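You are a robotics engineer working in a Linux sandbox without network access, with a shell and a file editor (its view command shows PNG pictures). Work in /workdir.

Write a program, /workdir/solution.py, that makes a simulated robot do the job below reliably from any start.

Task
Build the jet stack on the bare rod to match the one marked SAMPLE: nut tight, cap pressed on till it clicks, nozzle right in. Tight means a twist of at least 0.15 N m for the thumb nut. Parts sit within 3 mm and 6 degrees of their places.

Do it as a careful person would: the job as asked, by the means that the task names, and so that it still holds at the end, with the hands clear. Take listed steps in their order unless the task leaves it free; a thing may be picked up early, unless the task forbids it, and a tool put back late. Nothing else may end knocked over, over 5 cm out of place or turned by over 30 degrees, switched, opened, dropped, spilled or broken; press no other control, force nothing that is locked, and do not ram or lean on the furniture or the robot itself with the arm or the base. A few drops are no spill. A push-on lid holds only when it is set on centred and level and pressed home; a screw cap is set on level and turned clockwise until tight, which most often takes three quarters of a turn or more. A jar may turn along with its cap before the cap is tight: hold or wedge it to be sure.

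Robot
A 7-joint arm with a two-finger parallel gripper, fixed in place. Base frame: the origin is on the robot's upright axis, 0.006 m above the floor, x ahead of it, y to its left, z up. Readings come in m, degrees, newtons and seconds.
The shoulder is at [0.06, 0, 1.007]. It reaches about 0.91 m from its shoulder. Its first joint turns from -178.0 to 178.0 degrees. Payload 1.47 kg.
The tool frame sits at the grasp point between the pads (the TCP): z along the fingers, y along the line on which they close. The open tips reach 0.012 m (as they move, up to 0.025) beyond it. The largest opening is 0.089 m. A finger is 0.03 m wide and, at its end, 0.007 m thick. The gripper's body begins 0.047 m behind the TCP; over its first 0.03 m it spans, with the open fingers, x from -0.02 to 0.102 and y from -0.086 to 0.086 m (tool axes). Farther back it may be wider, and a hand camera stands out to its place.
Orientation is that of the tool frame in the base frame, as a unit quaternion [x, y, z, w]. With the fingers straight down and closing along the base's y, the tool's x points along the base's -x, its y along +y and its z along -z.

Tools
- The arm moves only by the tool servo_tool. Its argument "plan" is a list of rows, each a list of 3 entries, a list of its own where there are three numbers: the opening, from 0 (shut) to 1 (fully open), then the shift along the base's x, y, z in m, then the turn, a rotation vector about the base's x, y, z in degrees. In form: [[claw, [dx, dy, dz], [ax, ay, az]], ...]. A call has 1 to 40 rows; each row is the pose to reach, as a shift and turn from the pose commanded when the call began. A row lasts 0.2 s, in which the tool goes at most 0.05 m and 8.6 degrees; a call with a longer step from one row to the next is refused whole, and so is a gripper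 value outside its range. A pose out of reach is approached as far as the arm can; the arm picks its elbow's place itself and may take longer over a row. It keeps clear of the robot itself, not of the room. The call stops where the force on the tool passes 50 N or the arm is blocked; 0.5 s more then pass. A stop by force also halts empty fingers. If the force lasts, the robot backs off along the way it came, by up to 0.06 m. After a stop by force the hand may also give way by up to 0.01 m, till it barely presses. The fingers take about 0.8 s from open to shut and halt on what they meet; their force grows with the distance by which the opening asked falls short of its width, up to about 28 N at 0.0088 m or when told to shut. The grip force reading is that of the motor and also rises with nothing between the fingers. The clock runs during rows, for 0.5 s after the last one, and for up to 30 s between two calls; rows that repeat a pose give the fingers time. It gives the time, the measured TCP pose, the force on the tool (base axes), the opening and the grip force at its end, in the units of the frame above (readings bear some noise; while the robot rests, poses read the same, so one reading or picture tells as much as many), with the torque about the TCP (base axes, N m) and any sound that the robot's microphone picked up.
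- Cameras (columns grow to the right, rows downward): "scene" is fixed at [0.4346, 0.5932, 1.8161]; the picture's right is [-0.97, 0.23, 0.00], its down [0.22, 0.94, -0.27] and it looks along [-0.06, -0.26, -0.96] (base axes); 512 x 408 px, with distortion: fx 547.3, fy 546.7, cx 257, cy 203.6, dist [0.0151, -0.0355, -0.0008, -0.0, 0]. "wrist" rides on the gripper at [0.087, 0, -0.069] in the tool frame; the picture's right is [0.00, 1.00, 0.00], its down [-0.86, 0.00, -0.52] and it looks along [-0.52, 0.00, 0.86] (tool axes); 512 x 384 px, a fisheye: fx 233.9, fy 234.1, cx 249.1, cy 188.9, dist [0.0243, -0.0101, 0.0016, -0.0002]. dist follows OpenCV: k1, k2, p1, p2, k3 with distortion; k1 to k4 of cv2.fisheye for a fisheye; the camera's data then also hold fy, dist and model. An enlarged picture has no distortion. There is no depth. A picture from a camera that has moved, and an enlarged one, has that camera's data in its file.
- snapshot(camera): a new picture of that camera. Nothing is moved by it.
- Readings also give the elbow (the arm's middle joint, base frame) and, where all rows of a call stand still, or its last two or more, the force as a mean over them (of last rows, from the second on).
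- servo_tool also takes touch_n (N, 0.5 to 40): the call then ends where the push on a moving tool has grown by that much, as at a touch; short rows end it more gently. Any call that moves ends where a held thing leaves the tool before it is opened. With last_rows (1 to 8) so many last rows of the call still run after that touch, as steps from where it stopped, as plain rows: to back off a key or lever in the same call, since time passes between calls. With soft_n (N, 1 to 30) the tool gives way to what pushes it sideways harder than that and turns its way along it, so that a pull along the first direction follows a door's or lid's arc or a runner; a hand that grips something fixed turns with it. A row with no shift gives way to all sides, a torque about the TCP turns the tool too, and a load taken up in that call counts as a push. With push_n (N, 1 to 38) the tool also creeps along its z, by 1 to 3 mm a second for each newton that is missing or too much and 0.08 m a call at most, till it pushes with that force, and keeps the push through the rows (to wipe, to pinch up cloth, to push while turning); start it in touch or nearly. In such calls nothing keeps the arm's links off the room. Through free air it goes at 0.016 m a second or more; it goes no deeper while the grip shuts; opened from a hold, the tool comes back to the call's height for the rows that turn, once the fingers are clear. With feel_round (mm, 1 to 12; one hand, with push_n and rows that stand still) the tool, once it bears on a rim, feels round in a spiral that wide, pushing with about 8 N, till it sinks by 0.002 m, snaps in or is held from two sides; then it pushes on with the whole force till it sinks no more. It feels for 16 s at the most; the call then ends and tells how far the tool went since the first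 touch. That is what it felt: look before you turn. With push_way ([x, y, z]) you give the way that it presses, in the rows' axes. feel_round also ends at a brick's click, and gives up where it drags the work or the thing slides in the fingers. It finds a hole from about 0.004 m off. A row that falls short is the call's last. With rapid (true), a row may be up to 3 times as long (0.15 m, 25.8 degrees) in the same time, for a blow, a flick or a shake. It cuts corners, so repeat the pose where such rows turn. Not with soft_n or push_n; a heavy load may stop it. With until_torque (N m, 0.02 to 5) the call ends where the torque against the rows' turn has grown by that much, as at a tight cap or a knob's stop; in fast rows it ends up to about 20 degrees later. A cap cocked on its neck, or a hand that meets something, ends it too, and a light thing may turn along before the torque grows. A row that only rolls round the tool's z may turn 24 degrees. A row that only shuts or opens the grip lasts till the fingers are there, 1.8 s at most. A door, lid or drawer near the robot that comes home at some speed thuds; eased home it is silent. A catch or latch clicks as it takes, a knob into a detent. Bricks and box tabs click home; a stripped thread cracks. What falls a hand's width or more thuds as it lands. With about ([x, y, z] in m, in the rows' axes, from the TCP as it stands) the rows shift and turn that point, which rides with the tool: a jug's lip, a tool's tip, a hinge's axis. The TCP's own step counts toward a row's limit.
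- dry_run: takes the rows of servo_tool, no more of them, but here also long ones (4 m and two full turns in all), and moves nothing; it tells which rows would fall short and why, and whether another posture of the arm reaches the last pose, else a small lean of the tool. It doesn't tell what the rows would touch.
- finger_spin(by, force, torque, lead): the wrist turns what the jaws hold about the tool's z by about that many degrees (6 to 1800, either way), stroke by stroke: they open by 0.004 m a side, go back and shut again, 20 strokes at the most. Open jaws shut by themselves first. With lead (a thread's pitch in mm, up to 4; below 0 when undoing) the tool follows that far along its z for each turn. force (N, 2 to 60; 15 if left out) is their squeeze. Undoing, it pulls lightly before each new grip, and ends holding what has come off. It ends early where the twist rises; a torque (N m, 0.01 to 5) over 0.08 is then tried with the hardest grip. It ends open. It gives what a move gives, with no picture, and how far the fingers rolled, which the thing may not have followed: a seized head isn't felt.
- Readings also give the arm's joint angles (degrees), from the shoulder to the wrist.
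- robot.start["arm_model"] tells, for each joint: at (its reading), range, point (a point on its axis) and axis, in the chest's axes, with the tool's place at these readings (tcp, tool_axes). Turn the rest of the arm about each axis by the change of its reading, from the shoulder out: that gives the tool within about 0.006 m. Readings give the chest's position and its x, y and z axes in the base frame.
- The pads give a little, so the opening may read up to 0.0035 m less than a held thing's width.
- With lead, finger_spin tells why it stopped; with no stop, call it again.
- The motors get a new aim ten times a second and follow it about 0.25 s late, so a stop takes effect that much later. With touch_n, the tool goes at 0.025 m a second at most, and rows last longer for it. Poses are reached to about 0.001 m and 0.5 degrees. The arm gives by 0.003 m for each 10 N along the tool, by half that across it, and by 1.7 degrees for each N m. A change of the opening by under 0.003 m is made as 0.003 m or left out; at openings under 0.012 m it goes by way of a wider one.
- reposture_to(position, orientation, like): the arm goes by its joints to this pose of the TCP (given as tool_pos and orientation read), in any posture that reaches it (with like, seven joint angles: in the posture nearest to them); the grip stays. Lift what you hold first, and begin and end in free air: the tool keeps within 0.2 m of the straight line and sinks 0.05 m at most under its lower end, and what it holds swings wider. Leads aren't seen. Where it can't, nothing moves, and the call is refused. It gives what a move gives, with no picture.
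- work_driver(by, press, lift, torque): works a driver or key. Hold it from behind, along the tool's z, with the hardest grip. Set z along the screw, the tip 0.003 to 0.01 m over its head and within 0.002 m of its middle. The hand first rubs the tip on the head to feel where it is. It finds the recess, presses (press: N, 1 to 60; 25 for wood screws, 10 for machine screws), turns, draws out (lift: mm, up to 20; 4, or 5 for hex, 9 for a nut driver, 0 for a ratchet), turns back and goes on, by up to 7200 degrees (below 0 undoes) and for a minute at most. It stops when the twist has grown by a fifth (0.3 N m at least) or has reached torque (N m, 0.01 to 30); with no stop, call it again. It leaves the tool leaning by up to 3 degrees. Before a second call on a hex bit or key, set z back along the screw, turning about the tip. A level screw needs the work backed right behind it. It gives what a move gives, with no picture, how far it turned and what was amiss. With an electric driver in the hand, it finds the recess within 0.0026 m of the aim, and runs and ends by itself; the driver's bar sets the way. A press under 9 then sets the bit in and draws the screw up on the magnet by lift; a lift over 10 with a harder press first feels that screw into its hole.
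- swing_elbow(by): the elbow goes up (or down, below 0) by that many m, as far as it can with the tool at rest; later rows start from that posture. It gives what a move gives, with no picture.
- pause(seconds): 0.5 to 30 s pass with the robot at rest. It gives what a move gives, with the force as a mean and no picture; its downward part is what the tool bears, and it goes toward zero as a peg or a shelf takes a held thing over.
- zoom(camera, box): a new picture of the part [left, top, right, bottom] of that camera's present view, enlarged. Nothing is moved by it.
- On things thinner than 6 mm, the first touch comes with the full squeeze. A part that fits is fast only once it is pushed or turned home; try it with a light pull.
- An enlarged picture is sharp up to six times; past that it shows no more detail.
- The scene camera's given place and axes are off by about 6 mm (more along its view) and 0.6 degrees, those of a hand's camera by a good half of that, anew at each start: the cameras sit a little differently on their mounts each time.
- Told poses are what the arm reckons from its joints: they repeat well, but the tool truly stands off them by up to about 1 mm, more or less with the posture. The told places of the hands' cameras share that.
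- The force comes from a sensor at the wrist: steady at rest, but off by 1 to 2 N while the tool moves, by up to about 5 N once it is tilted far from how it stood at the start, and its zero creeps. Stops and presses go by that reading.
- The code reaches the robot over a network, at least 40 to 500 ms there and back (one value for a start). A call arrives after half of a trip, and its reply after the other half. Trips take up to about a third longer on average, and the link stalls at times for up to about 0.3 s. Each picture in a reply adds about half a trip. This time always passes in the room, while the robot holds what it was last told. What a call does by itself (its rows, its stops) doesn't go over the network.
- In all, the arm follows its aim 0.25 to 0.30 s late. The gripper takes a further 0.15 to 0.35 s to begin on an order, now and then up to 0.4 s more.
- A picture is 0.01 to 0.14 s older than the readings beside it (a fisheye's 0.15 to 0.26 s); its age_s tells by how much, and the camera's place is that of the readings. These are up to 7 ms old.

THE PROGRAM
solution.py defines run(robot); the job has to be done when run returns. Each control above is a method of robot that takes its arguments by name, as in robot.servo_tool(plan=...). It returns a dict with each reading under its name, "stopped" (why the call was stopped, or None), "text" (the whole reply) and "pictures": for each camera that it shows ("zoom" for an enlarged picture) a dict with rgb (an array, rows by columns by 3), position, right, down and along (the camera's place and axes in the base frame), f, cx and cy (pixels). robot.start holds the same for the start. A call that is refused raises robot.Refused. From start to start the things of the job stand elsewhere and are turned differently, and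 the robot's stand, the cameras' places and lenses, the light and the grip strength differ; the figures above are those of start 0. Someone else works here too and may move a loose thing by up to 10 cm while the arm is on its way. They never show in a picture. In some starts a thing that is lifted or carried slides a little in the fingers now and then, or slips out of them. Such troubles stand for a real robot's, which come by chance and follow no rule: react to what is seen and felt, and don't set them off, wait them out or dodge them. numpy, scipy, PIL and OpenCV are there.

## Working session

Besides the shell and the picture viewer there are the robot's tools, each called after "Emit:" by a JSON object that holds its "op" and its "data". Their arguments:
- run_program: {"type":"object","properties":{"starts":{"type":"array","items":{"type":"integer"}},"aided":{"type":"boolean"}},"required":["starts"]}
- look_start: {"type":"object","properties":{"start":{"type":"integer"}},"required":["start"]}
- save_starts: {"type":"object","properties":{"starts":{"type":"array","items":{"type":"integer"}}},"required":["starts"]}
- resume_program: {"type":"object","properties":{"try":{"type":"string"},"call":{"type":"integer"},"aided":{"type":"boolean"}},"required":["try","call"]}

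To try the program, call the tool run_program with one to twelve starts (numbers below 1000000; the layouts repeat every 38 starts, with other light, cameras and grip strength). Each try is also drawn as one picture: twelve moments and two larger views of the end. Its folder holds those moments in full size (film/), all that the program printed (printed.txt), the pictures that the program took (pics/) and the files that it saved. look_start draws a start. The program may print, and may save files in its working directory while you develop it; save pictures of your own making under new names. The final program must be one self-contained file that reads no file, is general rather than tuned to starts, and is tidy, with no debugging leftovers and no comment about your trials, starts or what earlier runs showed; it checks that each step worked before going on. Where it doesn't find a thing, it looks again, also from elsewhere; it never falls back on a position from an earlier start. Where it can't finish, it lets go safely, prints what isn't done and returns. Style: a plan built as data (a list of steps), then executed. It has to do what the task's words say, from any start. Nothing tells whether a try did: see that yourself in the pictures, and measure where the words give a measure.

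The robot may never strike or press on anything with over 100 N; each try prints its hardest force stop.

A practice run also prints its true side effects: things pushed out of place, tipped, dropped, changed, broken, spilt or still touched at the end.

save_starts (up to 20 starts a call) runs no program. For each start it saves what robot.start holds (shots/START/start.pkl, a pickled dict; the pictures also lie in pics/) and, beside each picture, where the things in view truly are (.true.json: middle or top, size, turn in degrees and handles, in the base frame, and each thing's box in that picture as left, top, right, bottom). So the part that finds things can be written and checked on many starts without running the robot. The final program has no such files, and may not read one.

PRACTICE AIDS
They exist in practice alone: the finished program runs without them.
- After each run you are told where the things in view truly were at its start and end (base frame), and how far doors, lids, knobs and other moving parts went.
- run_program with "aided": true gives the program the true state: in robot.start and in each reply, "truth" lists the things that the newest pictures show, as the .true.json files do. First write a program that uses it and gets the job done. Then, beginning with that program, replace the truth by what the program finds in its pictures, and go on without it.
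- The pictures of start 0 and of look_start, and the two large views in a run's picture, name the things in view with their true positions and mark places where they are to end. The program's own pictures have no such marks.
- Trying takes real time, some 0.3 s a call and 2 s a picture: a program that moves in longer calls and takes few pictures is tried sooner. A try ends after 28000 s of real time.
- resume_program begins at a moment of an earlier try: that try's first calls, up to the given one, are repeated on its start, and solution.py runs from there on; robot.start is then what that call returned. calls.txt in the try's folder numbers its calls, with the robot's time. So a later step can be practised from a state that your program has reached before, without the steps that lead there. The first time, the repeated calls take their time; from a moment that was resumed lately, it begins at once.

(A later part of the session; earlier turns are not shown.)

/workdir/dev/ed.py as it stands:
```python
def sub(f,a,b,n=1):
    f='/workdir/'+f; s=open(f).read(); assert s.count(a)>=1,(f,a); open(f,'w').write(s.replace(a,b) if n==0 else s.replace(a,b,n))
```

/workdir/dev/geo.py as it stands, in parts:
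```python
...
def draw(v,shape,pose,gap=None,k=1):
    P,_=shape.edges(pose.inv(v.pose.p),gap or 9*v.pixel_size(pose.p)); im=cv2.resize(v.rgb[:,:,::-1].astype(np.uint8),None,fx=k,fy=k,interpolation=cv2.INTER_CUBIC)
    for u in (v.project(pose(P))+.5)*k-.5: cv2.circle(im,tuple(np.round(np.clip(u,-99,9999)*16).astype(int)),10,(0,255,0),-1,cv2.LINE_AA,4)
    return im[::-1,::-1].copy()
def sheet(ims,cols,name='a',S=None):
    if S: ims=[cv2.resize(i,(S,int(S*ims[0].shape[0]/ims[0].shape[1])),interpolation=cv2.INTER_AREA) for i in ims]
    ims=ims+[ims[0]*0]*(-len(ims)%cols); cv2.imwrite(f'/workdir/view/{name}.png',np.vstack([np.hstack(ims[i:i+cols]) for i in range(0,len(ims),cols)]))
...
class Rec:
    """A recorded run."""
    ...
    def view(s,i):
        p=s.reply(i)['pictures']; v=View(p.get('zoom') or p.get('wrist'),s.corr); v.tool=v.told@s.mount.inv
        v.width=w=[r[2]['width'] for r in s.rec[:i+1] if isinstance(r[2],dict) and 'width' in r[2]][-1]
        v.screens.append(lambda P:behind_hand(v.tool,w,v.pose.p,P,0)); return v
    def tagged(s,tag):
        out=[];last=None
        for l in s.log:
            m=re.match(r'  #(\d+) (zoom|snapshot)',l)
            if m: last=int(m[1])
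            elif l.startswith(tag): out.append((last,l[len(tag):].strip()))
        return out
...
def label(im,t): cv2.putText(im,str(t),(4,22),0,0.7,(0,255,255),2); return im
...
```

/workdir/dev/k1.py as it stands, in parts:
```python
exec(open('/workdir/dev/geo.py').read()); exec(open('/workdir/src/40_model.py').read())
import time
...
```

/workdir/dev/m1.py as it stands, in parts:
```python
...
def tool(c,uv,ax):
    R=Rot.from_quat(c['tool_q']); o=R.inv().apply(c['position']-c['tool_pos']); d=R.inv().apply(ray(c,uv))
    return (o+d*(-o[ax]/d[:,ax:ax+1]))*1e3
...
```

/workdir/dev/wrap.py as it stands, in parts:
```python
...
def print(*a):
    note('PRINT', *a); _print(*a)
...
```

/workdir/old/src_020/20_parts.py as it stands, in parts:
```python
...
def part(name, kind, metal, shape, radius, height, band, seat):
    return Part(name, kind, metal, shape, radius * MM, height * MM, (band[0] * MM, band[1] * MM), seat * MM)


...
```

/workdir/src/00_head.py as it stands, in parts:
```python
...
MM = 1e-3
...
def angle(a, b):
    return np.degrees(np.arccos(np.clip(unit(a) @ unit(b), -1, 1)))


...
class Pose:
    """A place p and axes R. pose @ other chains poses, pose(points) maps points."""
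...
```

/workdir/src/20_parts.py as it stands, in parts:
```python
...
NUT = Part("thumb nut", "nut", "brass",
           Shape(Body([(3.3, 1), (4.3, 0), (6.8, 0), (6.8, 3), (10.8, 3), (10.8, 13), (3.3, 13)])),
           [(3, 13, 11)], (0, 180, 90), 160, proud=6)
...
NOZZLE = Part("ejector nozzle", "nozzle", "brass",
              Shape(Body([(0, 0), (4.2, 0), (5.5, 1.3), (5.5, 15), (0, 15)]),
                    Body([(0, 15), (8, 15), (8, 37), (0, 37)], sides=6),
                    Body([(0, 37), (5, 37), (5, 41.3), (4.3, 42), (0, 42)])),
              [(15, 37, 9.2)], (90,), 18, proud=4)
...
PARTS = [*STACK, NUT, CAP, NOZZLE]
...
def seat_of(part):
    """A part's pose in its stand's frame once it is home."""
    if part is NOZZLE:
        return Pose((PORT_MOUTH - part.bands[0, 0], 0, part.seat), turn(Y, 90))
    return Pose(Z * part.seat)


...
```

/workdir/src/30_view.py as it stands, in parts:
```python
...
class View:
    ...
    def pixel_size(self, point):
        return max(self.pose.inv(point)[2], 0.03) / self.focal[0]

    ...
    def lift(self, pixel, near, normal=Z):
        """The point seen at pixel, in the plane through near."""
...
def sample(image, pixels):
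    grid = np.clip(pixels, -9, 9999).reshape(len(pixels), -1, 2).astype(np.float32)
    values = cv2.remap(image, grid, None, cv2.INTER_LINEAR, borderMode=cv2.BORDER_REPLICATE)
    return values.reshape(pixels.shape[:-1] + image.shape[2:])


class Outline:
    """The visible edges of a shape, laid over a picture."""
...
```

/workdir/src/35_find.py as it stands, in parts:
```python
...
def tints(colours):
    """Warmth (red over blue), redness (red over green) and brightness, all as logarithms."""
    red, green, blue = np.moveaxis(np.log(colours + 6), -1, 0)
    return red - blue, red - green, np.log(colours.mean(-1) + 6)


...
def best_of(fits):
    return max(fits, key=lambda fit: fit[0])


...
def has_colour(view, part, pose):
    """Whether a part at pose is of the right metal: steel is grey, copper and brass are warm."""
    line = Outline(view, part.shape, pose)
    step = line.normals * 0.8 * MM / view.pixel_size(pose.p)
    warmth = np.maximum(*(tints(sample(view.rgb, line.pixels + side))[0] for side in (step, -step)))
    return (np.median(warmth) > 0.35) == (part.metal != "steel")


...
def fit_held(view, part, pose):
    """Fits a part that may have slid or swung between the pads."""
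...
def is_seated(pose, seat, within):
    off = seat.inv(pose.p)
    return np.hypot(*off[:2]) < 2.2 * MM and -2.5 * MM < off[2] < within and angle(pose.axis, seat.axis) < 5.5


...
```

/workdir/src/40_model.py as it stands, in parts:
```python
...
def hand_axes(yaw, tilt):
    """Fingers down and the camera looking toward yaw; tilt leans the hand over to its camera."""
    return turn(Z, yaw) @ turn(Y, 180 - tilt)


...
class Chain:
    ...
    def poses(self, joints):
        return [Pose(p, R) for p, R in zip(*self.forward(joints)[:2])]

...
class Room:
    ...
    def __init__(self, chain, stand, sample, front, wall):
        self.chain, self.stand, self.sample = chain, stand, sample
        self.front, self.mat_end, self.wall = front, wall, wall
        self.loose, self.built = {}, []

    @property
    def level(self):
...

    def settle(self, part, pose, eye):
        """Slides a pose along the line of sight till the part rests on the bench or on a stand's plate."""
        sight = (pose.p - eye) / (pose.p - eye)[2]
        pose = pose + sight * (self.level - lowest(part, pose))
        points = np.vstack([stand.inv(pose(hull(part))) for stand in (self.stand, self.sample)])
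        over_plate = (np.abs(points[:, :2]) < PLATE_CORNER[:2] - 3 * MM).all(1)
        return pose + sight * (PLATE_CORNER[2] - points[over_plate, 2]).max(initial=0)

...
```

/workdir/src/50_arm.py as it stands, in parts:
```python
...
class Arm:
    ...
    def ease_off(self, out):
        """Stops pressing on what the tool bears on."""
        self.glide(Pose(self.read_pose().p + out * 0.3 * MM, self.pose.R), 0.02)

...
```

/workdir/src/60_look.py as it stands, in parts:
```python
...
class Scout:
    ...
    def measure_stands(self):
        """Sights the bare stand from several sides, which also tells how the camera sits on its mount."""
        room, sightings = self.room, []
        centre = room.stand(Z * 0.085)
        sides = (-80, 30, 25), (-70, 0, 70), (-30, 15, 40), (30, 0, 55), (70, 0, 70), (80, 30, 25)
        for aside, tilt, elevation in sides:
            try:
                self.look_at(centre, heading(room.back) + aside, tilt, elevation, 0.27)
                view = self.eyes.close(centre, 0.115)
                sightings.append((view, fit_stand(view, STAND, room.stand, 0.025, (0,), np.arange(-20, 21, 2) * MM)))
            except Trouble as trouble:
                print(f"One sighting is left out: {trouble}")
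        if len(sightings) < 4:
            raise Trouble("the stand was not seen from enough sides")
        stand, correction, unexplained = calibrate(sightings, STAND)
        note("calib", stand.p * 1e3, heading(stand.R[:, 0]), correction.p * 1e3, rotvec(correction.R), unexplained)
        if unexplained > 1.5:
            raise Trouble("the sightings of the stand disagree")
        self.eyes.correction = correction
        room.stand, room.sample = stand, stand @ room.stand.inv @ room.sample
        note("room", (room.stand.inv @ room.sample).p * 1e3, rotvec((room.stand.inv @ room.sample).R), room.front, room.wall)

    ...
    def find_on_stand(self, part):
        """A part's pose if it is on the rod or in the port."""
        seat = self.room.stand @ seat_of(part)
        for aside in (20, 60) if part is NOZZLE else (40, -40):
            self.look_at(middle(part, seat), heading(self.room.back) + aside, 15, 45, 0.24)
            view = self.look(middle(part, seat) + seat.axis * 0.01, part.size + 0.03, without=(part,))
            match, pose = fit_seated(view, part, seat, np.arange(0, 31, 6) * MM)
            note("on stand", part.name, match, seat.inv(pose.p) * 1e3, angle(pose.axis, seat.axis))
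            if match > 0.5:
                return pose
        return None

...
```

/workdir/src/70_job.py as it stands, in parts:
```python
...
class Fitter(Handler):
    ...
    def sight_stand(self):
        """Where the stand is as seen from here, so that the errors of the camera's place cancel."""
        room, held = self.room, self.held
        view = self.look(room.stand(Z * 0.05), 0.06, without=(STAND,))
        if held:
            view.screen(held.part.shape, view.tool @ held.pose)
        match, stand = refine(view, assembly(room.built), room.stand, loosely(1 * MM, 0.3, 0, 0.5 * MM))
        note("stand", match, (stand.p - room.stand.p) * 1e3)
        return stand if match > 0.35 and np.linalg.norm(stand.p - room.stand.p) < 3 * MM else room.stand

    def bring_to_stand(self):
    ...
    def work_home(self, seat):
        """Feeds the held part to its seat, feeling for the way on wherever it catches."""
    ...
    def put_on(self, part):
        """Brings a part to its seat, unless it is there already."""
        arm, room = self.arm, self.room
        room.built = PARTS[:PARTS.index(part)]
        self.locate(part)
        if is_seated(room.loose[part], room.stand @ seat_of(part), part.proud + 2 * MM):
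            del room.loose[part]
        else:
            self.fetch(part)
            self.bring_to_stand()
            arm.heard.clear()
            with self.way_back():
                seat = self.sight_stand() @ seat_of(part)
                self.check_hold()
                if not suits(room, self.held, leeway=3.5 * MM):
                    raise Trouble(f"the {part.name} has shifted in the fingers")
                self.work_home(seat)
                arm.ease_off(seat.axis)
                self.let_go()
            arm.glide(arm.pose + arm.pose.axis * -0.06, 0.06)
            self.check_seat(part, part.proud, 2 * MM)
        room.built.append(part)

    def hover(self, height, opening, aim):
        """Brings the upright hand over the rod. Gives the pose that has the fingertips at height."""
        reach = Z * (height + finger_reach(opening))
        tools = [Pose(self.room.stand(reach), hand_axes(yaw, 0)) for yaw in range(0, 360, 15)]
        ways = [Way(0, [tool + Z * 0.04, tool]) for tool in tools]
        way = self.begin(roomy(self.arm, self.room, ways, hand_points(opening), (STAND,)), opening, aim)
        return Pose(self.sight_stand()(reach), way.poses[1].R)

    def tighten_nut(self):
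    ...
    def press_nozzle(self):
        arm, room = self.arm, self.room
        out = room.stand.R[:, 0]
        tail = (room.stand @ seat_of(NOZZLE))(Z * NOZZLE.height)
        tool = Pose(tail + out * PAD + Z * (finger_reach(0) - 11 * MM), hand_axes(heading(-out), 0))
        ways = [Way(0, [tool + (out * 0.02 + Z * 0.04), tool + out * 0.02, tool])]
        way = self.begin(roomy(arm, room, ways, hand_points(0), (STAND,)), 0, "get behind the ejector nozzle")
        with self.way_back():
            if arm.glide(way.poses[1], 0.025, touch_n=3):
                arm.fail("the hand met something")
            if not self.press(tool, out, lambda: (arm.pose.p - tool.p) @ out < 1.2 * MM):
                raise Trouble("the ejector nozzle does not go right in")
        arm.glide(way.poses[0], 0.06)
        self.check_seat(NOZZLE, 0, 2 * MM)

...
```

```bash
cd /workdir && cat > dev/warm.py <<'EOF'
exec(open('/workdir/dev/geo.py').read())
import collections
N={p.name:p for p in PARTS}; D=collections.defaultdict(list); ims=[]
def warm(view,part,pose):
    line=Outline(view,part.shape,pose); step=line.normals*.8*MM/view.pixel_size(pose.p)
    w=np.maximum(*(tints(sample(view.rgb,line.pixels+s))[0] for s in (step,-step))); return np.percentile(w,(50,70))
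for d in sorted(sum((glob.glob('/workdir/runs/'+g) for g in sys.argv[1:]),[])):
    R=Rec(d[14:])
    for i,t in R.tagged('held thumb nut'):
        v=R.view(i); c=v.lift(v.size/2,v.tool(Z*.02),v.pose.axis)
        fits=[]
        for tilt in (0,38):
            ax=v.tool.R@hand_axes(0,tilt).T; p0=Pose(c-ax[:,2]*.0065,ax)
            hc=has_colour; has_colour=lambda *a:True; fits.append(fit_held(v,NUT,p0)); has_colour=hc
        m,p=best_of(fits); w=warm(v,NUT,p); D['held'].append((round(w[0],2),round(w[1],2),round(m,2),d[14:],i))
        if w[0]<.5: ims.append(label(draw(v,NUT.shape,p),d[14:]))
for k,v in D.items(): print(k,len(v),*[' '.join(map(str,x)) for x in sorted(v)[:8]],sep='\n')
if ims: sheet(ims[:4],4,S=320)
EOF
OMP_NUM_THREADS=1 python dev/warm.py '046_*' '032_*'
```

```text
held
61
0.3 1.07 0.82 046_start89 329
0.79 0.93 0.57 046_start95 243
0.85 1.03 0.57 032_start57 255
0.87 1.01 0.5 032_start51 302
0.94 1.07 0.58 046_start94 272
0.98 1.06 0.53 032_start56 285
1.01 1.18 0.58 046_start88 277
1.08 1.15 0.57 046_start88 281
```

View /workdir/view/a.png

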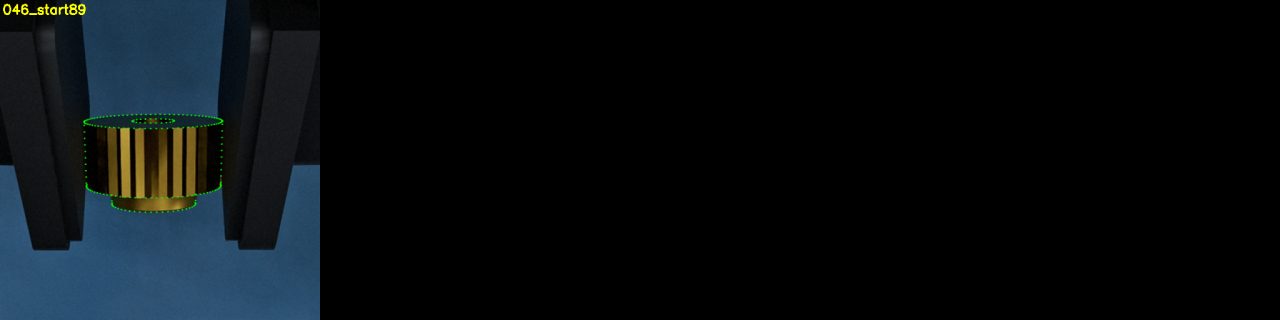

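```bash
cd /workdir && cat > /tmp/e.py <<'EOF'
exec(open('/workdir/dev/ed.py').read())
sub('src/35_find.py','''    """Whether a part at pose is of the right metal: steel is grey, copper and brass are warm."""''',
'''    """Whether a part at pose can be of the right metal: steel is grey, copper and brass are largely warm."""''')
sub('src/35_find.py','''    return (np.median(warmth) > 0.35) == (part.metal != "steel")
''','''    warm_share = np.mean(warmth > 0.35)
    return warm_share < 0.5 if part.metal == "steel" else warm_share > 0.3
''')
sub('src/35_find.py','''np.hypot(*off[:2]) < 2.2 * MM and -2.5 * MM < off[2] < within and angle(pose.axis, seat.axis) < 5.5''',
'''np.hypot(*off[:2]) < 2.8 * MM and -3 * MM < off[2] < within and angle(pose.axis, seat.axis) < 5.8''')
sub('src/40_model.py','''        self.loose, self.built = {}, []
''','''        self.loose, self.built = {}, []
        self.sighting = Pose()      # how far off the map the stand was when the hand last saw it from near by
''')
sub('src/40_model.py','''    def settle(self''','''    def seat(self, part):
        return self.stand @ self.sighting @ seat_of(part)

    def settle(self''')
sub('src/60_look.py','if unexplained > 1.5:','if unexplained > 2.5:')
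sub('src/60_look.py','seat = self.room.stand @ seat_of(part)','seat = self.room.seat(part)')
sub('src/70_job.py','''        """Where the stand is as seen from here, so that the errors of the camera's place cancel."""''',
'''        """Finds the stand anew from here, so that the errors of the camera's place cancel."""''')
sub('src/70_job.py','''        return stand if match > 0.35 and np.linalg.norm(stand.p - room.stand.p) < 3 * MM else room.stand
''','''        if match > 0.35 and np.linalg.norm(stand.p - room.stand.p) < 4.5 * MM:
            room.sighting = room.stand.inv @ stand
''')
sub('src/70_job.py','seat = self.room.stand @ seat_of(part)','seat = self.room.seat(part)')
sub('src/70_job.py','room.loose[part], room.stand @ seat_of(part),','room.loose[part], room.seat(part),')
sub('src/70_job.py','''                seat = self.sight_stand() @ seat_of(part)
''','''                self.sight_stand()
''')
sub('src/70_job.py','''                self.work_home(seat)
                arm.ease_off(seat.axis)
''','''                self.work_home(room.seat(part))
                arm.ease_off(room.seat(part).axis)
''')
sub('src/70_job.py','''        return Pose(self.sight_stand()(reach), way.poses[1].R)
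''','''        self.sight_stand()
        return Pose(self.room.stand(self.room.sighting(reach)), way.poses[1].R)
''')
sub('src/70_job.py','tail = (room.stand @ seat_of(NOZZLE))(Z * NOZZLE.height)','tail = room.seat(NOZZLE)(Z * NOZZLE.height)')
sub('src/70_job.py','@ out < 1.2 * MM','@ out < 1.4 * MM')
EOF
python /tmp/e.py; grep -n "sight_stand\|seat_of(" src/6*.py src/7*.py; python dev/build.py; python - <<'EOF'
import glob,cv2,numpy as np
ims=[]
for s in (86,97):
    F=sorted(f for f in glob.glob(f'/workdir/runs/046_start{s}/pics/*.png') if '/000' not in f)[:3]
    ims.append(np.hstack([cv2.resize(cv2.imread(f),(400,300),interpolation=cv2.INTER_AREA)[::-1,::-1] for f in F]))
cv2.imwrite('/workdir/view/a.png',np.vstack(ims))
EOF
```

```text
src/65_grasp.py:63:    return [seat_of(hold.part) @ Pose(R=turn(Z, spin)) @ hold.pose.inv for spin in spins]
src/65_grasp.py:70:    tool, posts = seat_poses(hold)[0] + seat_of(hold.part).axis * leeway, room.stand_posts(Pose(), room.built)
src/70_job.py:123:    def sight_stand(self):
src/70_job.py:202:                self.sight_stand()
src/70_job.py:219:        self.sight_stand()
1929 lines
```

View /workdir/view/a.png

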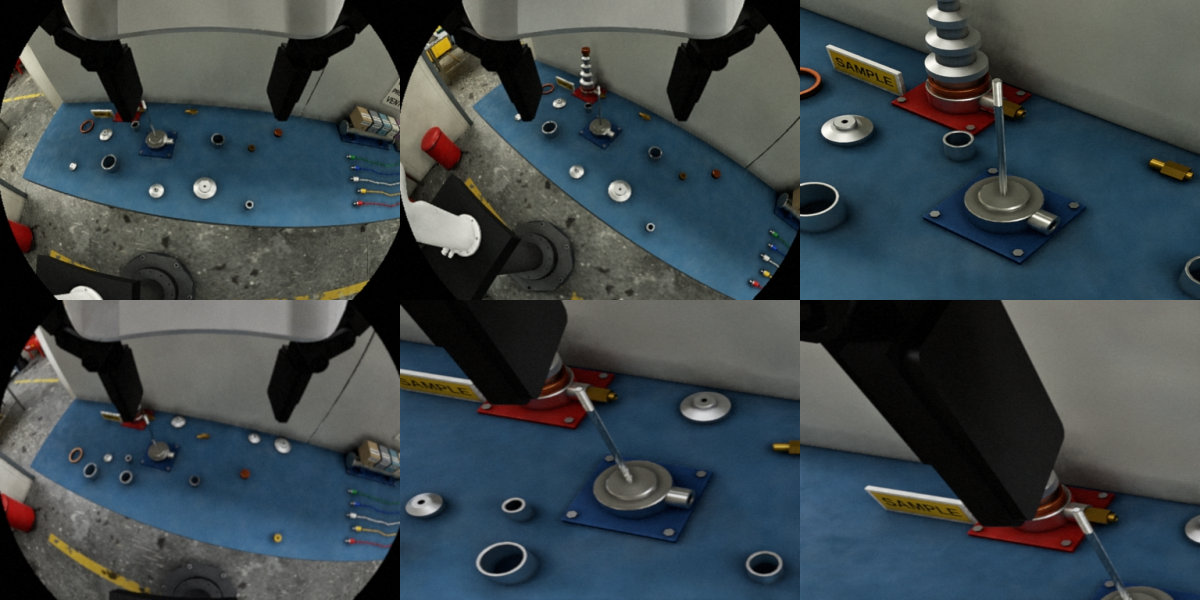

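```bash
cd /workdir && grep -A1 "STEP put the ej" runs/046_start88/log.txt | head -2; n=$(grep -A1 "STEP put the ej" runs/046_start88/log.txt | sed -n 2p | cut -d' ' -f2); python dev/build.py 046_start88:$n
```

```text
STEP put the ejector nozzle in its place
MARK 335 335
resume 046_start88 call 335
1931 lines
```

Emit:
{"op": "resume_program", "data": {"try": "046_start88", "call": 335}}

```text
start 88: the program ran to its end; ended at 834 s after 36 calls; force stops 0; side effects: none; picture: runs/047_start88/film.png
truly, at the start (base frame, m): splash ring middle [0.066, 0.643, 0.744], turned 30.0 degrees; widest chimney middle [0.179, 0.596, 0.755], turned -152.0 degrees; widest skirt middle [0.357, 0.332, 0.749], turned 72.0 degrees; wide chimney middle [0.268, 0.43, 0.753], turned -108.0 degrees; wide skirt middle [0.213, 0.496, 0.749], turned -21.0 degrees; narrow chimney middle [0.432, 0.421, 0.752], turned -66.0 degrees; narrow skirt middle [0.616, 0.241, 0.749], turned -54.0 degrees; narrowest chimney middle [0.678, 0.381, 0.751], turned -14.0 degrees; narrowest skirt middle [0.414, 0.642, 0.746], turned 109.0 degrees; ejector nozzle middle [0.453, 0.526, 0.747], turned -73.0 degrees; thumb nut middle [0.431, 0.283, 0.745], turned 92.0 degrees; cold cap middle [0.631, 0.304, 0.746], turned -78.0 degrees
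truly, at the end (base frame, m): splash ring middle [0.355, 0.484, 0.774], turned -42.0 degrees; widest chimney middle [0.355, 0.484, 0.785], turned 171.0 degrees; widest skirt middle [0.355, 0.484, 0.802], turned 91.0 degrees; wide chimney middle [0.355, 0.484, 0.82], turned -104.0 degrees; wide skirt middle [0.355, 0.484, 0.835], turned -37.0 degrees; narrow chimney middle [0.355, 0.484, 0.852], turned -58.0 degrees; narrow skirt middle [0.356, 0.485, 0.866], turned -4.0 degrees; narrowest chimney middle [0.356, 0.485, 0.882], turned 35.0 degrees; narrowest skirt middle [0.356, 0.485, 0.891], turned 87.0 degrees; ejector nozzle middle [0.401, 0.451, 0.756], turned 172.0 degrees; cold cap middle [0.356, 0.484, 0.922], turned -44.0 degrees
The stack is built: nut tight, cap clicked on, nozzle right in.
```

```bash
cd /workdir && W=150 dev/lg 047_start88 | grep -v "^ *[#?]" | tail -14; python dev/build.py
```

```text
stand 0.6296 [ 0.71 -1.79 0.84]
held ejector nozzle 0.5784 shift [ 0.42 0.11 -0.35] turn [-0.07 0.07 -0.12] w 18.4
offer ejector nozzle [0. 0. 0.] [-0.22 -0.27 2.45]
seated ejector nozzle 0.6769 [-0.97 0.23 1.6 ] 3.9509
STEP push the ejector nozzle right in
MARK 358 358
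begin get behind the ejector nozzle 0.0138 0.04 0.0
press 8 0.5299
seated ejector nozzle 0.0 [0. 0. 0.] 3.0
on stand ejector nozzle 0.7704 [-0.73 -0.28 0.74] 4.5325
STEP take the hand clear
MARK 370 370
PRINT The stack is built: nut tight, cap clicked on, nozzle right in.
cpu 7.8537
1929 lines
```

Emit:
{"op": "run_program", "data": {"starts": [98,99,100,101,102,103,104,105,106,107,108,109]}}

```text
start 98: the program ran to its end; ended at 963 s after 405 calls; force stops 0; side effects: none; picture: runs/048_start98/film.png
truly, at the start (base frame, m): splash ring middle [0.152, 0.647, 0.752], turned -5.0 degrees; widest chimney middle [0.321, 0.566, 0.763], turned 158.0 degrees; widest skirt middle [0.35, 0.413, 0.757], turned 139.0 degrees; wide chimney middle [0.549, 0.19, 0.761], turned -141.0 degrees; wide skirt middle [0.249, 0.448, 0.757], turned 158.0 degrees; narrow chimney middle [0.422, 0.517, 0.76], turned -55.0 degrees; narrow skirt middle [0.418, 0.287, 0.757], turned -46.0 degrees; narrowest chimney middle [0.66, 0.058, 0.759], turned 138.0 degrees; narrowest skirt middle [0.584, 0.539, 0.754], turned 54.0 degrees; ejector nozzle middle [0.628, 0.355, 0.755], turned -19.0 degrees; thumb nut middle [0.618, 0.038, 0.754], turned 8.0 degrees; cold cap middle [0.596, 0.297, 0.754], turned -42.0 degrees
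truly, at the end (base frame, m): splash ring middle [0.507, 0.436, 0.782], turned -48.0 degrees; widest chimney middle [0.507, 0.436, 0.793], turned 135.0 degrees; widest skirt middle [0.507, 0.435, 0.81], turned 111.0 degrees; wide chimney middle [0.507, 0.436, 0.828], turned -138.0 degrees; wide skirt middle [0.507, 0.436, 0.843], turned 110.0 degrees; narrow chimney middle [0.507, 0.436, 0.86], turned -53.0 degrees; narrow skirt middle [0.506, 0.436, 0.874], turned -89.0 degrees; narrowest chimney middle [0.506, 0.436, 0.89], turned -175.0 degrees; narrowest skirt middle [0.507, 0.435, 0.9], turned 30.0 degrees; ejector nozzle middle [0.544, 0.393, 0.765], turned 139.0 degrees; cold cap middle [0.506, 0.436, 0.93], turned -10.0 degrees
Could not put the splash ring in its place: it slipped out of the fingers
Could not put the widest skirt in its place: the widest skirt is not where it was
The stack is built: nut tight, cap clicked on, nozzle right in.

start 99: the program ran to its end; ended at 954 s after 370 calls; force stops 0; side effects: none; picture: runs/048_start99/film.png
truly, at the start (base frame, m): splash ring middle [0.037, 0.492, 0.746], turned 71.0 degrees; widest chimney middle [0.126, 0.458, 0.757], turned -1.0 degrees; widest skirt middle [0.391, 0.238, 0.751], turned 117.0 degrees; wide chimney middle [0.502, 0.238, 0.755], turned 95.0 degrees; wide skirt middle [0.218, 0.369, 0.751], turned 147.0 degrees; narrow chimney middle [0.26, 0.271, 0.754], turned -157.0 degrees; narrow skirt middle [0.595, 0.23, 0.751], turned 141.0 degrees; narrowest chimney middle [0.557, 0.265, 0.753], turned -165.0 degrees; narrowest skirt middle [0.375, 0.486, 0.748], turned -21.0 degrees; ejector nozzle middle [0.553, 0.351, 0.749], turned -66.0 degrees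; thumb nut middle [0.437, 0.149, 0.748], turned -98.0 degrees; cold cap middle [0.621, 0.115, 0.748], turned 119.0 degrees
truly, at the end (base frame, m): splash ring middle [0.35, 0.376, 0.776], turned 12.0 degrees; widest chimney middle [0.349, 0.376, 0.787], turned -30.0 degrees; widest skirt middle [0.349, 0.376, 0.804], turned 138.0 degrees; wide chimney middle [0.35, 0.376, 0.822], turned 71.0 degrees; wide skirt middle [0.349, 0.376, 0.837], turned -156.0 degrees; narrow chimney middle [0.349, 0.377, 0.854], turned -130.0 degrees; narrow skirt middle [0.349, 0.376, 0.868], turned 167.0 degrees; narrowest chimney middle [0.35, 0.376, 0.884], turned -144.0 degrees; narrowest skirt middle [0.349, 0.376, 0.894], turned -25.0 degrees; ejector nozzle middle [0.393, 0.341, 0.759], turned 130.0 degrees; cold cap middle [0.349, 0.376, 0.924], turned 160.0 degrees
Could not put the wide skirt in its place: the wide skirt is not in the fingers
The stack is built: nut tight, cap clicked on, nozzle right in.

start 100: the program ran to its end; ended at 857 s after 386 calls; force stops 1, the hardest at 50 N; side effects: none; picture: runs/048_start100/film.png
truly, at the start (base frame, m): splash ring middle [0.265, 0.562, 0.753], turned -42.0 degrees; widest chimney middle [0.194, 0.51, 0.764], turned -50.0 degrees; widest skirt middle [0.63, -0.036, 0.758], turned -145.0 degrees; wide chimney middle [0.337, 0.196, 0.762], turned -119.0 degrees; wide skirt middle [0.386, 0.051, 0.758], turned 62.0 degrees; narrow chimney middle [0.177, 0.396, 0.761], turned -175.0 degrees; narrow skirt middle [0.689, 0.043, 0.758], turned 88.0 degrees; narrowest chimney middle [0.375, 0.358, 0.76], turned 164.0 degrees; narrowest skirt middle [0.257, 0.259, 0.755], turned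 85.0 degrees; ejector nozzle middle [0.559, 0.066, 0.756], turned -22.0 degrees; thumb nut middle [0.486, -0.054, 0.754], turned -114.0 degrees; cold cap middle [0.472, 0.042, 0.755], turned -155.0 degrees
truly, at the end (base frame, m): splash ring middle [0.451, 0.221, 0.783], turned -82.0 degrees; widest chimney middle [0.451, 0.221, 0.794], turned -111.0 degrees; widest skirt middle [0.451, 0.221, 0.811], turned -125.0 degrees; wide chimney middle [0.451, 0.221, 0.829], turned -106.0 degrees; wide skirt middle [0.451, 0.221, 0.844], turned 142.0 degrees; narrow chimney middle [0.451, 0.221, 0.861], turned 164.0 degrees; narrow skirt middle [0.451, 0.221, 0.875], turned 117.0 degrees; narrowest chimney middle [0.451, 0.222, 0.891], turned 148.0 degrees; narrowest skirt middle [0.451, 0.222, 0.901], turned 30.0 degrees; ejector nozzle middle [0.483, 0.175, 0.765], turned 144.0 degrees; cold cap middle [0.451, 0.221, 0.931], turned -136.0 degrees
Could not put the narrow chimney in its place: stopped in row 33: the force on the tool passed its limit at 50 N (the readings are from after the stop)
The stack is built: nut tight, cap clicked on, nozzle right in.

start 101: the program ran to its end; ended at 884 s after 347 calls; force stops 0; side effects: none; picture: runs/048_start101/film.png
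truly, at the start (base frame, m): splash ring middle [0.331, 0.372, 0.735], turned -172.0 degrees; widest chimney middle [0.569, 0.349, 0.746], turned -48.0 degrees; widest skirt middle [0.705, 0.098, 0.74], turned 153.0 degrees; wide chimney middle [0.608, 0.0, 0.744], turned 153.0 degrees; wide skirt middle [0.246, 0.423, 0.74], turned -110.0 degrees; narrow chimney middle [0.401, 0.252, 0.743], turned -147.0 degrees; narrow skirt middle [0.502, 0.15, 0.74], turned -150.0 degrees; narrowest chimney middle [0.731, -0.053, 0.742], turned -170.0 degrees; narrowest skirt middle [0.31, 0.245, 0.737], turned -3.0 degrees; ejector nozzle middle [0.679, 0.219, 0.738], turned -79.0 degrees; thumb nut middle [0.795, -0.09, 0.737], turned -171.0 degrees; cold cap middle [0.628, 0.068, 0.737], turned -6.0 degrees
truly, at the end (base frame, m): splash ring middle [0.517, 0.259, 0.765], turned -160.0 degrees; widest chimney middle [0.517, 0.259, 0.776], turned 144.0 degrees; widest skirt middle [0.517, 0.259, 0.793], turned 156.0 degrees; wide chimney middle [0.517, 0.26, 0.811], turned -170.0 degrees; wide skirt middle [0.517, 0.26, 0.826], turned -123.0 degrees; narrow chimney middle [0.517, 0.26, 0.843], turned -140.0 degrees; narrow skirt middle [0.517, 0.259, 0.857], turned -139.0 degrees; narrowest chimney middle [0.517, 0.26, 0.873], turned -144.0 degrees; narrowest skirt middle [0.517, 0.26, 0.883], turned -47.0 degrees; ejector nozzle middle [0.554, 0.218, 0.747], turned 169.0 degrees; cold cap middle [0.517, 0.26, 0.913], turned 16.0 degrees
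The stack is built: nut tight, cap clicked on, nozzle right in.

start 102: the program ran to its end; ended at 934 s after 408 calls; force stops 0; side effects: none; picture: runs/048_start102/film.png
truly, at the start (base frame, m): splash ring middle [0.155, 0.699, 0.75], turned -26.0 degrees; widest chimney middle [0.142, 0.505, 0.761], turned 103.0 degrees; widest skirt middle [0.659, 0.364, 0.755], turned -126.0 degrees; wide chimney middle [0.494, 0.249, 0.759], turned -166.0 degrees; wide skirt middle [0.254, 0.549, 0.755], turned 77.0 degrees; narrow chimney middle [0.218, 0.383, 0.758], turned 80.0 degrees; narrow skirt middle [0.381, 0.371, 0.755], turned 148.0 degrees; narrowest chimney middle [0.636, 0.248, 0.757], turned -157.0 degrees; narrowest skirt middle [0.338, 0.416, 0.752], turned 9.0 degrees; ejector nozzle middle [0.576, 0.525, 0.753], turned -61.0 degrees; thumb nut middle [0.434, 0.288, 0.752], turned 142.0 degrees; cold cap middle [0.753, 0.346, 0.752], turned 172.0 degrees
truly, at the end (base frame, m): splash ring middle [0.383, 0.515, 0.78], turned 84.0 degrees; widest chimney middle [0.383, 0.515, 0.791], turned 94.0 degrees; widest skirt middle [0.384, 0.515, 0.808], turned -104.0 degrees; wide chimney middle [0.384, 0.515, 0.826], turned -125.0 degrees; wide skirt middle [0.383, 0.515, 0.841], turned 61.0 degrees; narrow chimney middle [0.384, 0.515, 0.858], turned 105.0 degrees; narrow skirt middle [0.383, 0.515, 0.872], turned 99.0 degrees; narrowest chimney middle [0.383, 0.515, 0.888], turned -127.0 degrees; narrowest skirt middle [0.384, 0.515, 0.898], turned -21.0 degrees; ejector nozzle middle [0.43, 0.483, 0.762], turned 180.0 degrees; cold cap middle [0.383, 0.515, 0.928], turned -141.0 degrees
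The stack is built: nut tight, cap clicked on, nozzle right in.

start 103: the program ran to its end; ended at 897 s after 388 calls; force stops 0; side effects: none; picture: runs/048_start103/film.png
truly, at the start (base frame, m): splash ring middle [0.057, 0.452, 0.751], turned -23.0 degrees; widest chimney middle [-0.051, 0.44, 0.762], turned -1.0 degrees; widest skirt middle [0.175, 0.62, 0.756], turned -100.0 degrees; wide chimney middle [0.492, 0.567, 0.76], turned 125.0 degrees; wide skirt middle [-0.179, 0.55, 0.756], turned 41.0 degrees; narrow chimney middle [0.276, 0.438, 0.759], turned -148.0 degrees; narrow skirt middle [0.309, 0.599, 0.756], turned -47.0 degrees; narrowest chimney middle [0.387, 0.563, 0.758], turned -109.0 degrees; narrowest skirt middle [-0.103, 0.369, 0.753], turned 60.0 degrees; ejector nozzle middle [0.287, 0.693, 0.754], turned 38.0 degrees; thumb nut middle [0.451, 0.408, 0.752], turned 57.0 degrees; cold cap middle [0.382, 0.442, 0.753], turned -169.0 degrees
truly, at the end (base frame, m): splash ring middle [0.186, 0.521, 0.781], turned -28.0 degrees; widest chimney middle [0.187, 0.521, 0.792], turned -50.0 degrees; widest skirt middle [0.187, 0.521, 0.809], turned -86.0 degrees; wide chimney middle [0.187, 0.521, 0.827], turned 171.0 degrees; wide skirt middle [0.187, 0.521, 0.842], turned -9.0 degrees; narrow chimney middle [0.187, 0.521, 0.859], turned -138.0 degrees; narrow skirt middle [0.187, 0.521, 0.873], turned -36.0 degrees; narrowest chimney middle [0.187, 0.521, 0.889], turned -89.0 degrees; narrowest skirt middle [0.187, 0.521, 0.898], turned 25.0 degrees; ejector nozzle middle [0.243, 0.53, 0.763], turned 171.0 degrees; cold cap middle [0.187, 0.52, 0.929], turned -144.0 degrees
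The stack is built: nut tight, cap clicked on, nozzle right in.

start 104: the program ran to its end; ended at 1047 s after 463 calls; force stops 0; side effects: none; picture: runs/048_start104/film.png
truly, at the start (base frame, m): splash ring middle [0.275, 0.588, 0.745], turned 146.0 degrees; widest chimney middle [0.222, 0.476, 0.756], turned 29.0 degrees; widest skirt middle [0.759, 0.258, 0.75], turned -29.0 degrees; wide chimney middle [0.615, 0.241, 0.754], turned 158.0 degrees; wide skirt middle [0.38, 0.685, 0.75], turned -174.0 degrees; narrow chimney middle [0.339, 0.364, 0.753], turned 156.0 degrees; narrow skirt middle [0.435, 0.305, 0.75], turned -122.0 degrees; narrowest chimney middle [0.393, 0.243, 0.752], turned 11.0 degrees; narrowest skirt middle [0.583, 0.486, 0.747], turned -121.0 degrees; ejector nozzle middle [0.704, 0.362, 0.748], turned -42.0 degrees; thumb nut middle [0.656, 0.106, 0.746], turned 24.0 degrees; cold cap middle [0.743, 0.158, 0.747], turned 94.0 degrees
truly, at the end (base frame, m): splash ring middle [0.478, 0.406, 0.775], turned 112.0 degrees; widest chimney middle [0.477, 0.406, 0.786], turned 26.0 degrees; widest skirt middle [0.478, 0.407, 0.803], turned -28.0 degrees; wide chimney middle [0.478, 0.407, 0.821], turned 178.0 degrees; wide skirt middle [0.478, 0.406, 0.836], turned 112.0 degrees; narrow chimney middle [0.477, 0.407, 0.853], turned 170.0 degrees; narrow skirt middle [0.478, 0.407, 0.867], turned -116.0 degrees; narrowest chimney middle [0.478, 0.407, 0.883], turned 17.0 degrees; narrowest skirt middle [0.478, 0.406, 0.893], turned -95.0 degrees; ejector nozzle middle [0.518, 0.367, 0.757], turned 156.0 degrees; cold cap middle [0.477, 0.406, 0.923], turned 143.0 degrees
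Could not put the thumb nut in its place: it slipped out of the fingers
The stack is built: nut tight, cap clicked on, nozzle right in.

start 105: the program ran to its end; ended at 753 s after 339 calls; force stops 0; side effects: none; picture: runs/048_start105/film.png
truly, at the start (base frame, m): splash ring middle [0.389, 0.41, 0.735], turned 161.0 degrees; widest chimney middle [0.453, 0.214, 0.746], turned -132.0 degrees; widest skirt middle [0.712, 0.127, 0.74], turned -29.0 degrees; wide chimney middle [0.77, 0.209, 0.744], turned -60.0 degrees; wide skirt middle [0.361, 0.303, 0.74], turned -99.0 degrees; narrow chimney middle [0.249, 0.422, 0.743], turned -155.0 degrees; narrow skirt middle [0.525, 0.124, 0.74], turned -35.0 degrees; narrowest chimney middle [0.591, 0.036, 0.742], turned -60.0 degrees; narrowest skirt middle [0.265, 0.314, 0.737], turned 67.0 degrees; ejector nozzle middle [0.558, 0.184, 0.738], turned -77.0 degrees; thumb nut middle [0.831, -0.075, 0.737], turned 122.0 degrees; cold cap middle [0.769, -0.029, 0.737], turned -16.0 degrees
truly, at the end (base frame, m): splash ring middle [0.532, 0.293, 0.765], turned -176.0 degrees; widest chimney middle [0.531, 0.293, 0.776], turned -134.0 degrees; widest skirt middle [0.531, 0.293, 0.793], turned 9.0 degrees; wide chimney middle [0.531, 0.293, 0.811], turned -22.0 degrees; wide skirt middle [0.532, 0.293, 0.826], turned -125.0 degrees; narrow chimney middle [0.532, 0.293, 0.843], turned 153.0 degrees; narrow skirt middle [0.531, 0.293, 0.857], turned -12.0 degrees; narrowest chimney middle [0.532, 0.293, 0.873], turned -28.0 degrees; narrowest skirt middle [0.532, 0.293, 0.883], turned 40.0 degrees; ejector nozzle middle [0.57, 0.252, 0.747], turned 101.0 degrees; cold cap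 middle [0.531, 0.293, 0.913], turned 36.0 degrees
The stack is built: nut tight, cap clicked on, nozzle right in.

start 106: the program ran to its end; ended at 947 s after 378 calls; force stops 0; side effects: none; picture: runs/048_start106/film.png
truly, at the start (base frame, m): splash ring middle [0.206, 0.401, 0.746], turned -24.0 degrees; widest chimney middle [0.563, 0.317, 0.757], turned 59.0 degrees; widest skirt middle [0.35, 0.21, 0.751], turned -37.0 degrees; wide chimney middle [0.389, 0.066, 0.755], turned -165.0 degrees; wide skirt middle [0.285, 0.3, 0.751], turned 145.0 degrees; narrow chimney middle [0.456, 0.093, 0.754], turned 5.0 degrees; narrow skirt middle [0.412, 0.387, 0.751], turned 7.0 degrees; narrowest chimney middle [0.537, -0.101, 0.753], turned 150.0 degrees; narrowest skirt middle [0.522, 0.393, 0.748], turned 6.0 degrees; ejector nozzle middle [0.577, 0.23, 0.749], turned -38.0 degrees; thumb nut middle [0.654, -0.043, 0.747], turned 28.0 degrees; cold cap middle [0.583, 0.047, 0.748], turned 99.0 degrees
truly, at the end (base frame, m): splash ring middle [0.448, 0.281, 0.776], turned -67.0 degrees; widest chimney middle [0.447, 0.281, 0.787], turned 77.0 degrees; widest skirt middle [0.448, 0.281, 0.804], turned -65.0 degrees; wide chimney middle [0.448, 0.281, 0.822], turned 157.0 degrees; wide skirt middle [0.448, 0.281, 0.837], turned 62.0 degrees; narrow chimney middle [0.448, 0.281, 0.854], turned 7.0 degrees; narrow skirt middle [0.448, 0.281, 0.868], turned -16.0 degrees; narrowest chimney middle [0.448, 0.281, 0.884], turned -162.0 degrees; narrowest skirt middle [0.448, 0.281, 0.894], turned 8.0 degrees; ejector nozzle middle [0.478, 0.233, 0.758], turned 130.0 degrees; cold cap middle [0.447, 0.281, 0.924], turned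 131.0 degrees
The stack is built: nut tight, cap clicked on, nozzle right in.

start 107: the program ran to its end; ended at 949 s after 361 calls; force stops 0; side effects: none; picture: runs/048_start107/film.png
truly, at the start (base frame, m): splash ring middle [0.314, 0.359, 0.743], turned 69.0 degrees; widest chimney middle [0.625, 0.24, 0.754], turned -58.0 degrees; widest skirt middle [0.529, -0.021, 0.748], turned 99.0 degrees; wide chimney middle [0.497, 0.092, 0.752], turned -131.0 degrees; wide skirt middle [0.409, 0.136, 0.748], turned -150.0 degrees; narrow chimney middle [0.396, 0.382, 0.751], turned -146.0 degrees; narrow skirt middle [0.672, 0.147, 0.748], turned -40.0 degrees; narrowest chimney middle [0.812, -0.012, 0.75], turned 82.0 degrees; narrowest skirt middle [0.453, 0.297, 0.745], turned 178.0 degrees; ejector nozzle middle [0.578, 0.063, 0.746], turned -43.0 degrees; thumb nut middle [0.692, -0.05, 0.745], turned 110.0 degrees; cold cap middle [0.792, -0.169, 0.745], turned 42.0 degrees
truly, at the end (base frame, m): splash ring middle [0.555, 0.183, 0.773], turned 25.0 degrees; widest chimney middle [0.555, 0.183, 0.784], turned -52.0 degrees; widest skirt middle [0.555, 0.183, 0.801], turned 106.0 degrees; wide chimney middle [0.555, 0.183, 0.819], turned -130.0 degrees; wide skirt middle [0.555, 0.183, 0.834], turned -169.0 degrees; narrow chimney middle [0.555, 0.183, 0.851], turned 175.0 degrees; narrow skirt middle [0.555, 0.183, 0.865], turned -38.0 degrees; narrowest chimney middle [0.555, 0.183, 0.881], turned 129.0 degrees; narrowest skirt middle [0.555, 0.183, 0.891], turned 165.0 degrees; ejector nozzle middle [0.588, 0.137, 0.755], turned 162.0 degrees; cold cap middle [0.554, 0.183, 0.921], turned 65.0 degrees
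The stack is built: nut tight, cap clicked on, nozzle right in.

start 108: the program ran to its end; ended at 923 s after 385 calls; force stops 0; side effects: none; picture: runs/048_start108/film.png
truly, at the start (base frame, m): splash ring middle [0.428, 0.345, 0.736], turned 150.0 degrees; widest chimney middle [0.465, 0.449, 0.747], turned 24.0 degrees; widest skirt middle [0.846, 0.154, 0.741], turned 23.0 degrees; wide chimney middle [0.86, 0.058, 0.745], turned 33.0 degrees; wide skirt middle [0.285, 0.446, 0.741], turned -74.0 degrees; narrow chimney middle [0.527, 0.079, 0.744], turned 87.0 degrees; narrow skirt middle [0.659, -0.004, 0.741], turned 126.0 degrees; narrowest chimney middle [0.539, 0.184, 0.743], turned -65.0 degrees; narrowest skirt middle [0.665, 0.376, 0.738], turned 86.0 degrees; ejector nozzle middle [0.722, 0.188, 0.739], turned -17.0 degrees; thumb nut middle [0.716, -0.069, 0.738], turned -37.0 degrees; cold cap middle [0.577, 0.135, 0.738], turned -100.0 degrees
truly, at the end (base frame, m): splash ring middle [0.57, 0.307, 0.766], turned 143.0 degrees; widest chimney middle [0.569, 0.307, 0.777], turned 11.0 degrees; widest skirt middle [0.569, 0.307, 0.794], turned 81.0 degrees; wide chimney middle [0.569, 0.306, 0.812], turned 95.0 degrees; wide skirt middle [0.57, 0.306, 0.827], turned -116.0 degrees; narrow chimney middle [0.57, 0.307, 0.844], turned 104.0 degrees; narrow skirt middle [0.57, 0.307, 0.858], turned 164.0 degrees; narrowest chimney middle [0.57, 0.307, 0.874], turned -49.0 degrees; narrowest skirt middle [0.569, 0.307, 0.884], turned 98.0 degrees; ejector nozzle middle [0.607, 0.265, 0.748], turned 131.0 degrees; cold cap middle [0.569, 0.307, 0.914], turned -93.0 degrees
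The stack is built: nut tight, cap clicked on, nozzle right in.

start 109: the program ran to its end; ended at 1010 s after 417 calls; force stops 0; side effects: none; picture: runs/048_start109/film.png
truly, at the start (base frame, m): splash ring middle [0.008, 0.77, 0.744], turned 114.0 degrees; widest chimney middle [0.111, 0.687, 0.755], turned -137.0 degrees; widest skirt middle [0.178, 0.448, 0.749], turned 173.0 degrees; wide chimney middle [0.409, 0.56, 0.753], turned -118.0 degrees; wide skirt middle [0.256, 0.59, 0.749], turned 43.0 degrees; narrow chimney middle [0.265, 0.336, 0.752], turned -4.0 degrees; narrow skirt middle [0.601, 0.275, 0.749], turned -125.0 degrees; narrowest chimney middle [0.129, 0.511, 0.751], turned -150.0 degrees; narrowest skirt middle [0.053, 0.564, 0.746], turned 126.0 degrees; ejector nozzle middle [0.338, 0.399, 0.747], turned -70.0 degrees; thumb nut middle [0.476, 0.064, 0.745], turned 96.0 degrees; cold cap middle [0.369, 0.224, 0.746], turned 33.0 degrees
truly, at the end (base frame, m): splash ring middle [0.281, 0.487, 0.774], turned 24.0 degrees; widest chimney middle [0.28, 0.487, 0.785], turned -171.0 degrees; widest skirt middle [0.28, 0.488, 0.802], turned 179.0 degrees; wide chimney middle [0.28, 0.488, 0.82], turned -113.0 degrees; wide skirt middle [0.28, 0.487, 0.835], turned 23.0 degrees; narrow chimney middle [0.28, 0.488, 0.852], turned 22.0 degrees; narrow skirt middle [0.28, 0.487, 0.866], turned -69.0 degrees; narrowest chimney middle [0.28, 0.488, 0.882], turned -165.0 degrees; narrowest skirt middle [0.28, 0.487, 0.892], turned 101.0 degrees; ejector nozzle middle [0.313, 0.441, 0.756], turned -144.0 degrees; cold cap middle [0.28, 0.487, 0.922], turned 58.0 degrees
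The stack is built: nut tight, cap clicked on, nozzle right in.
```

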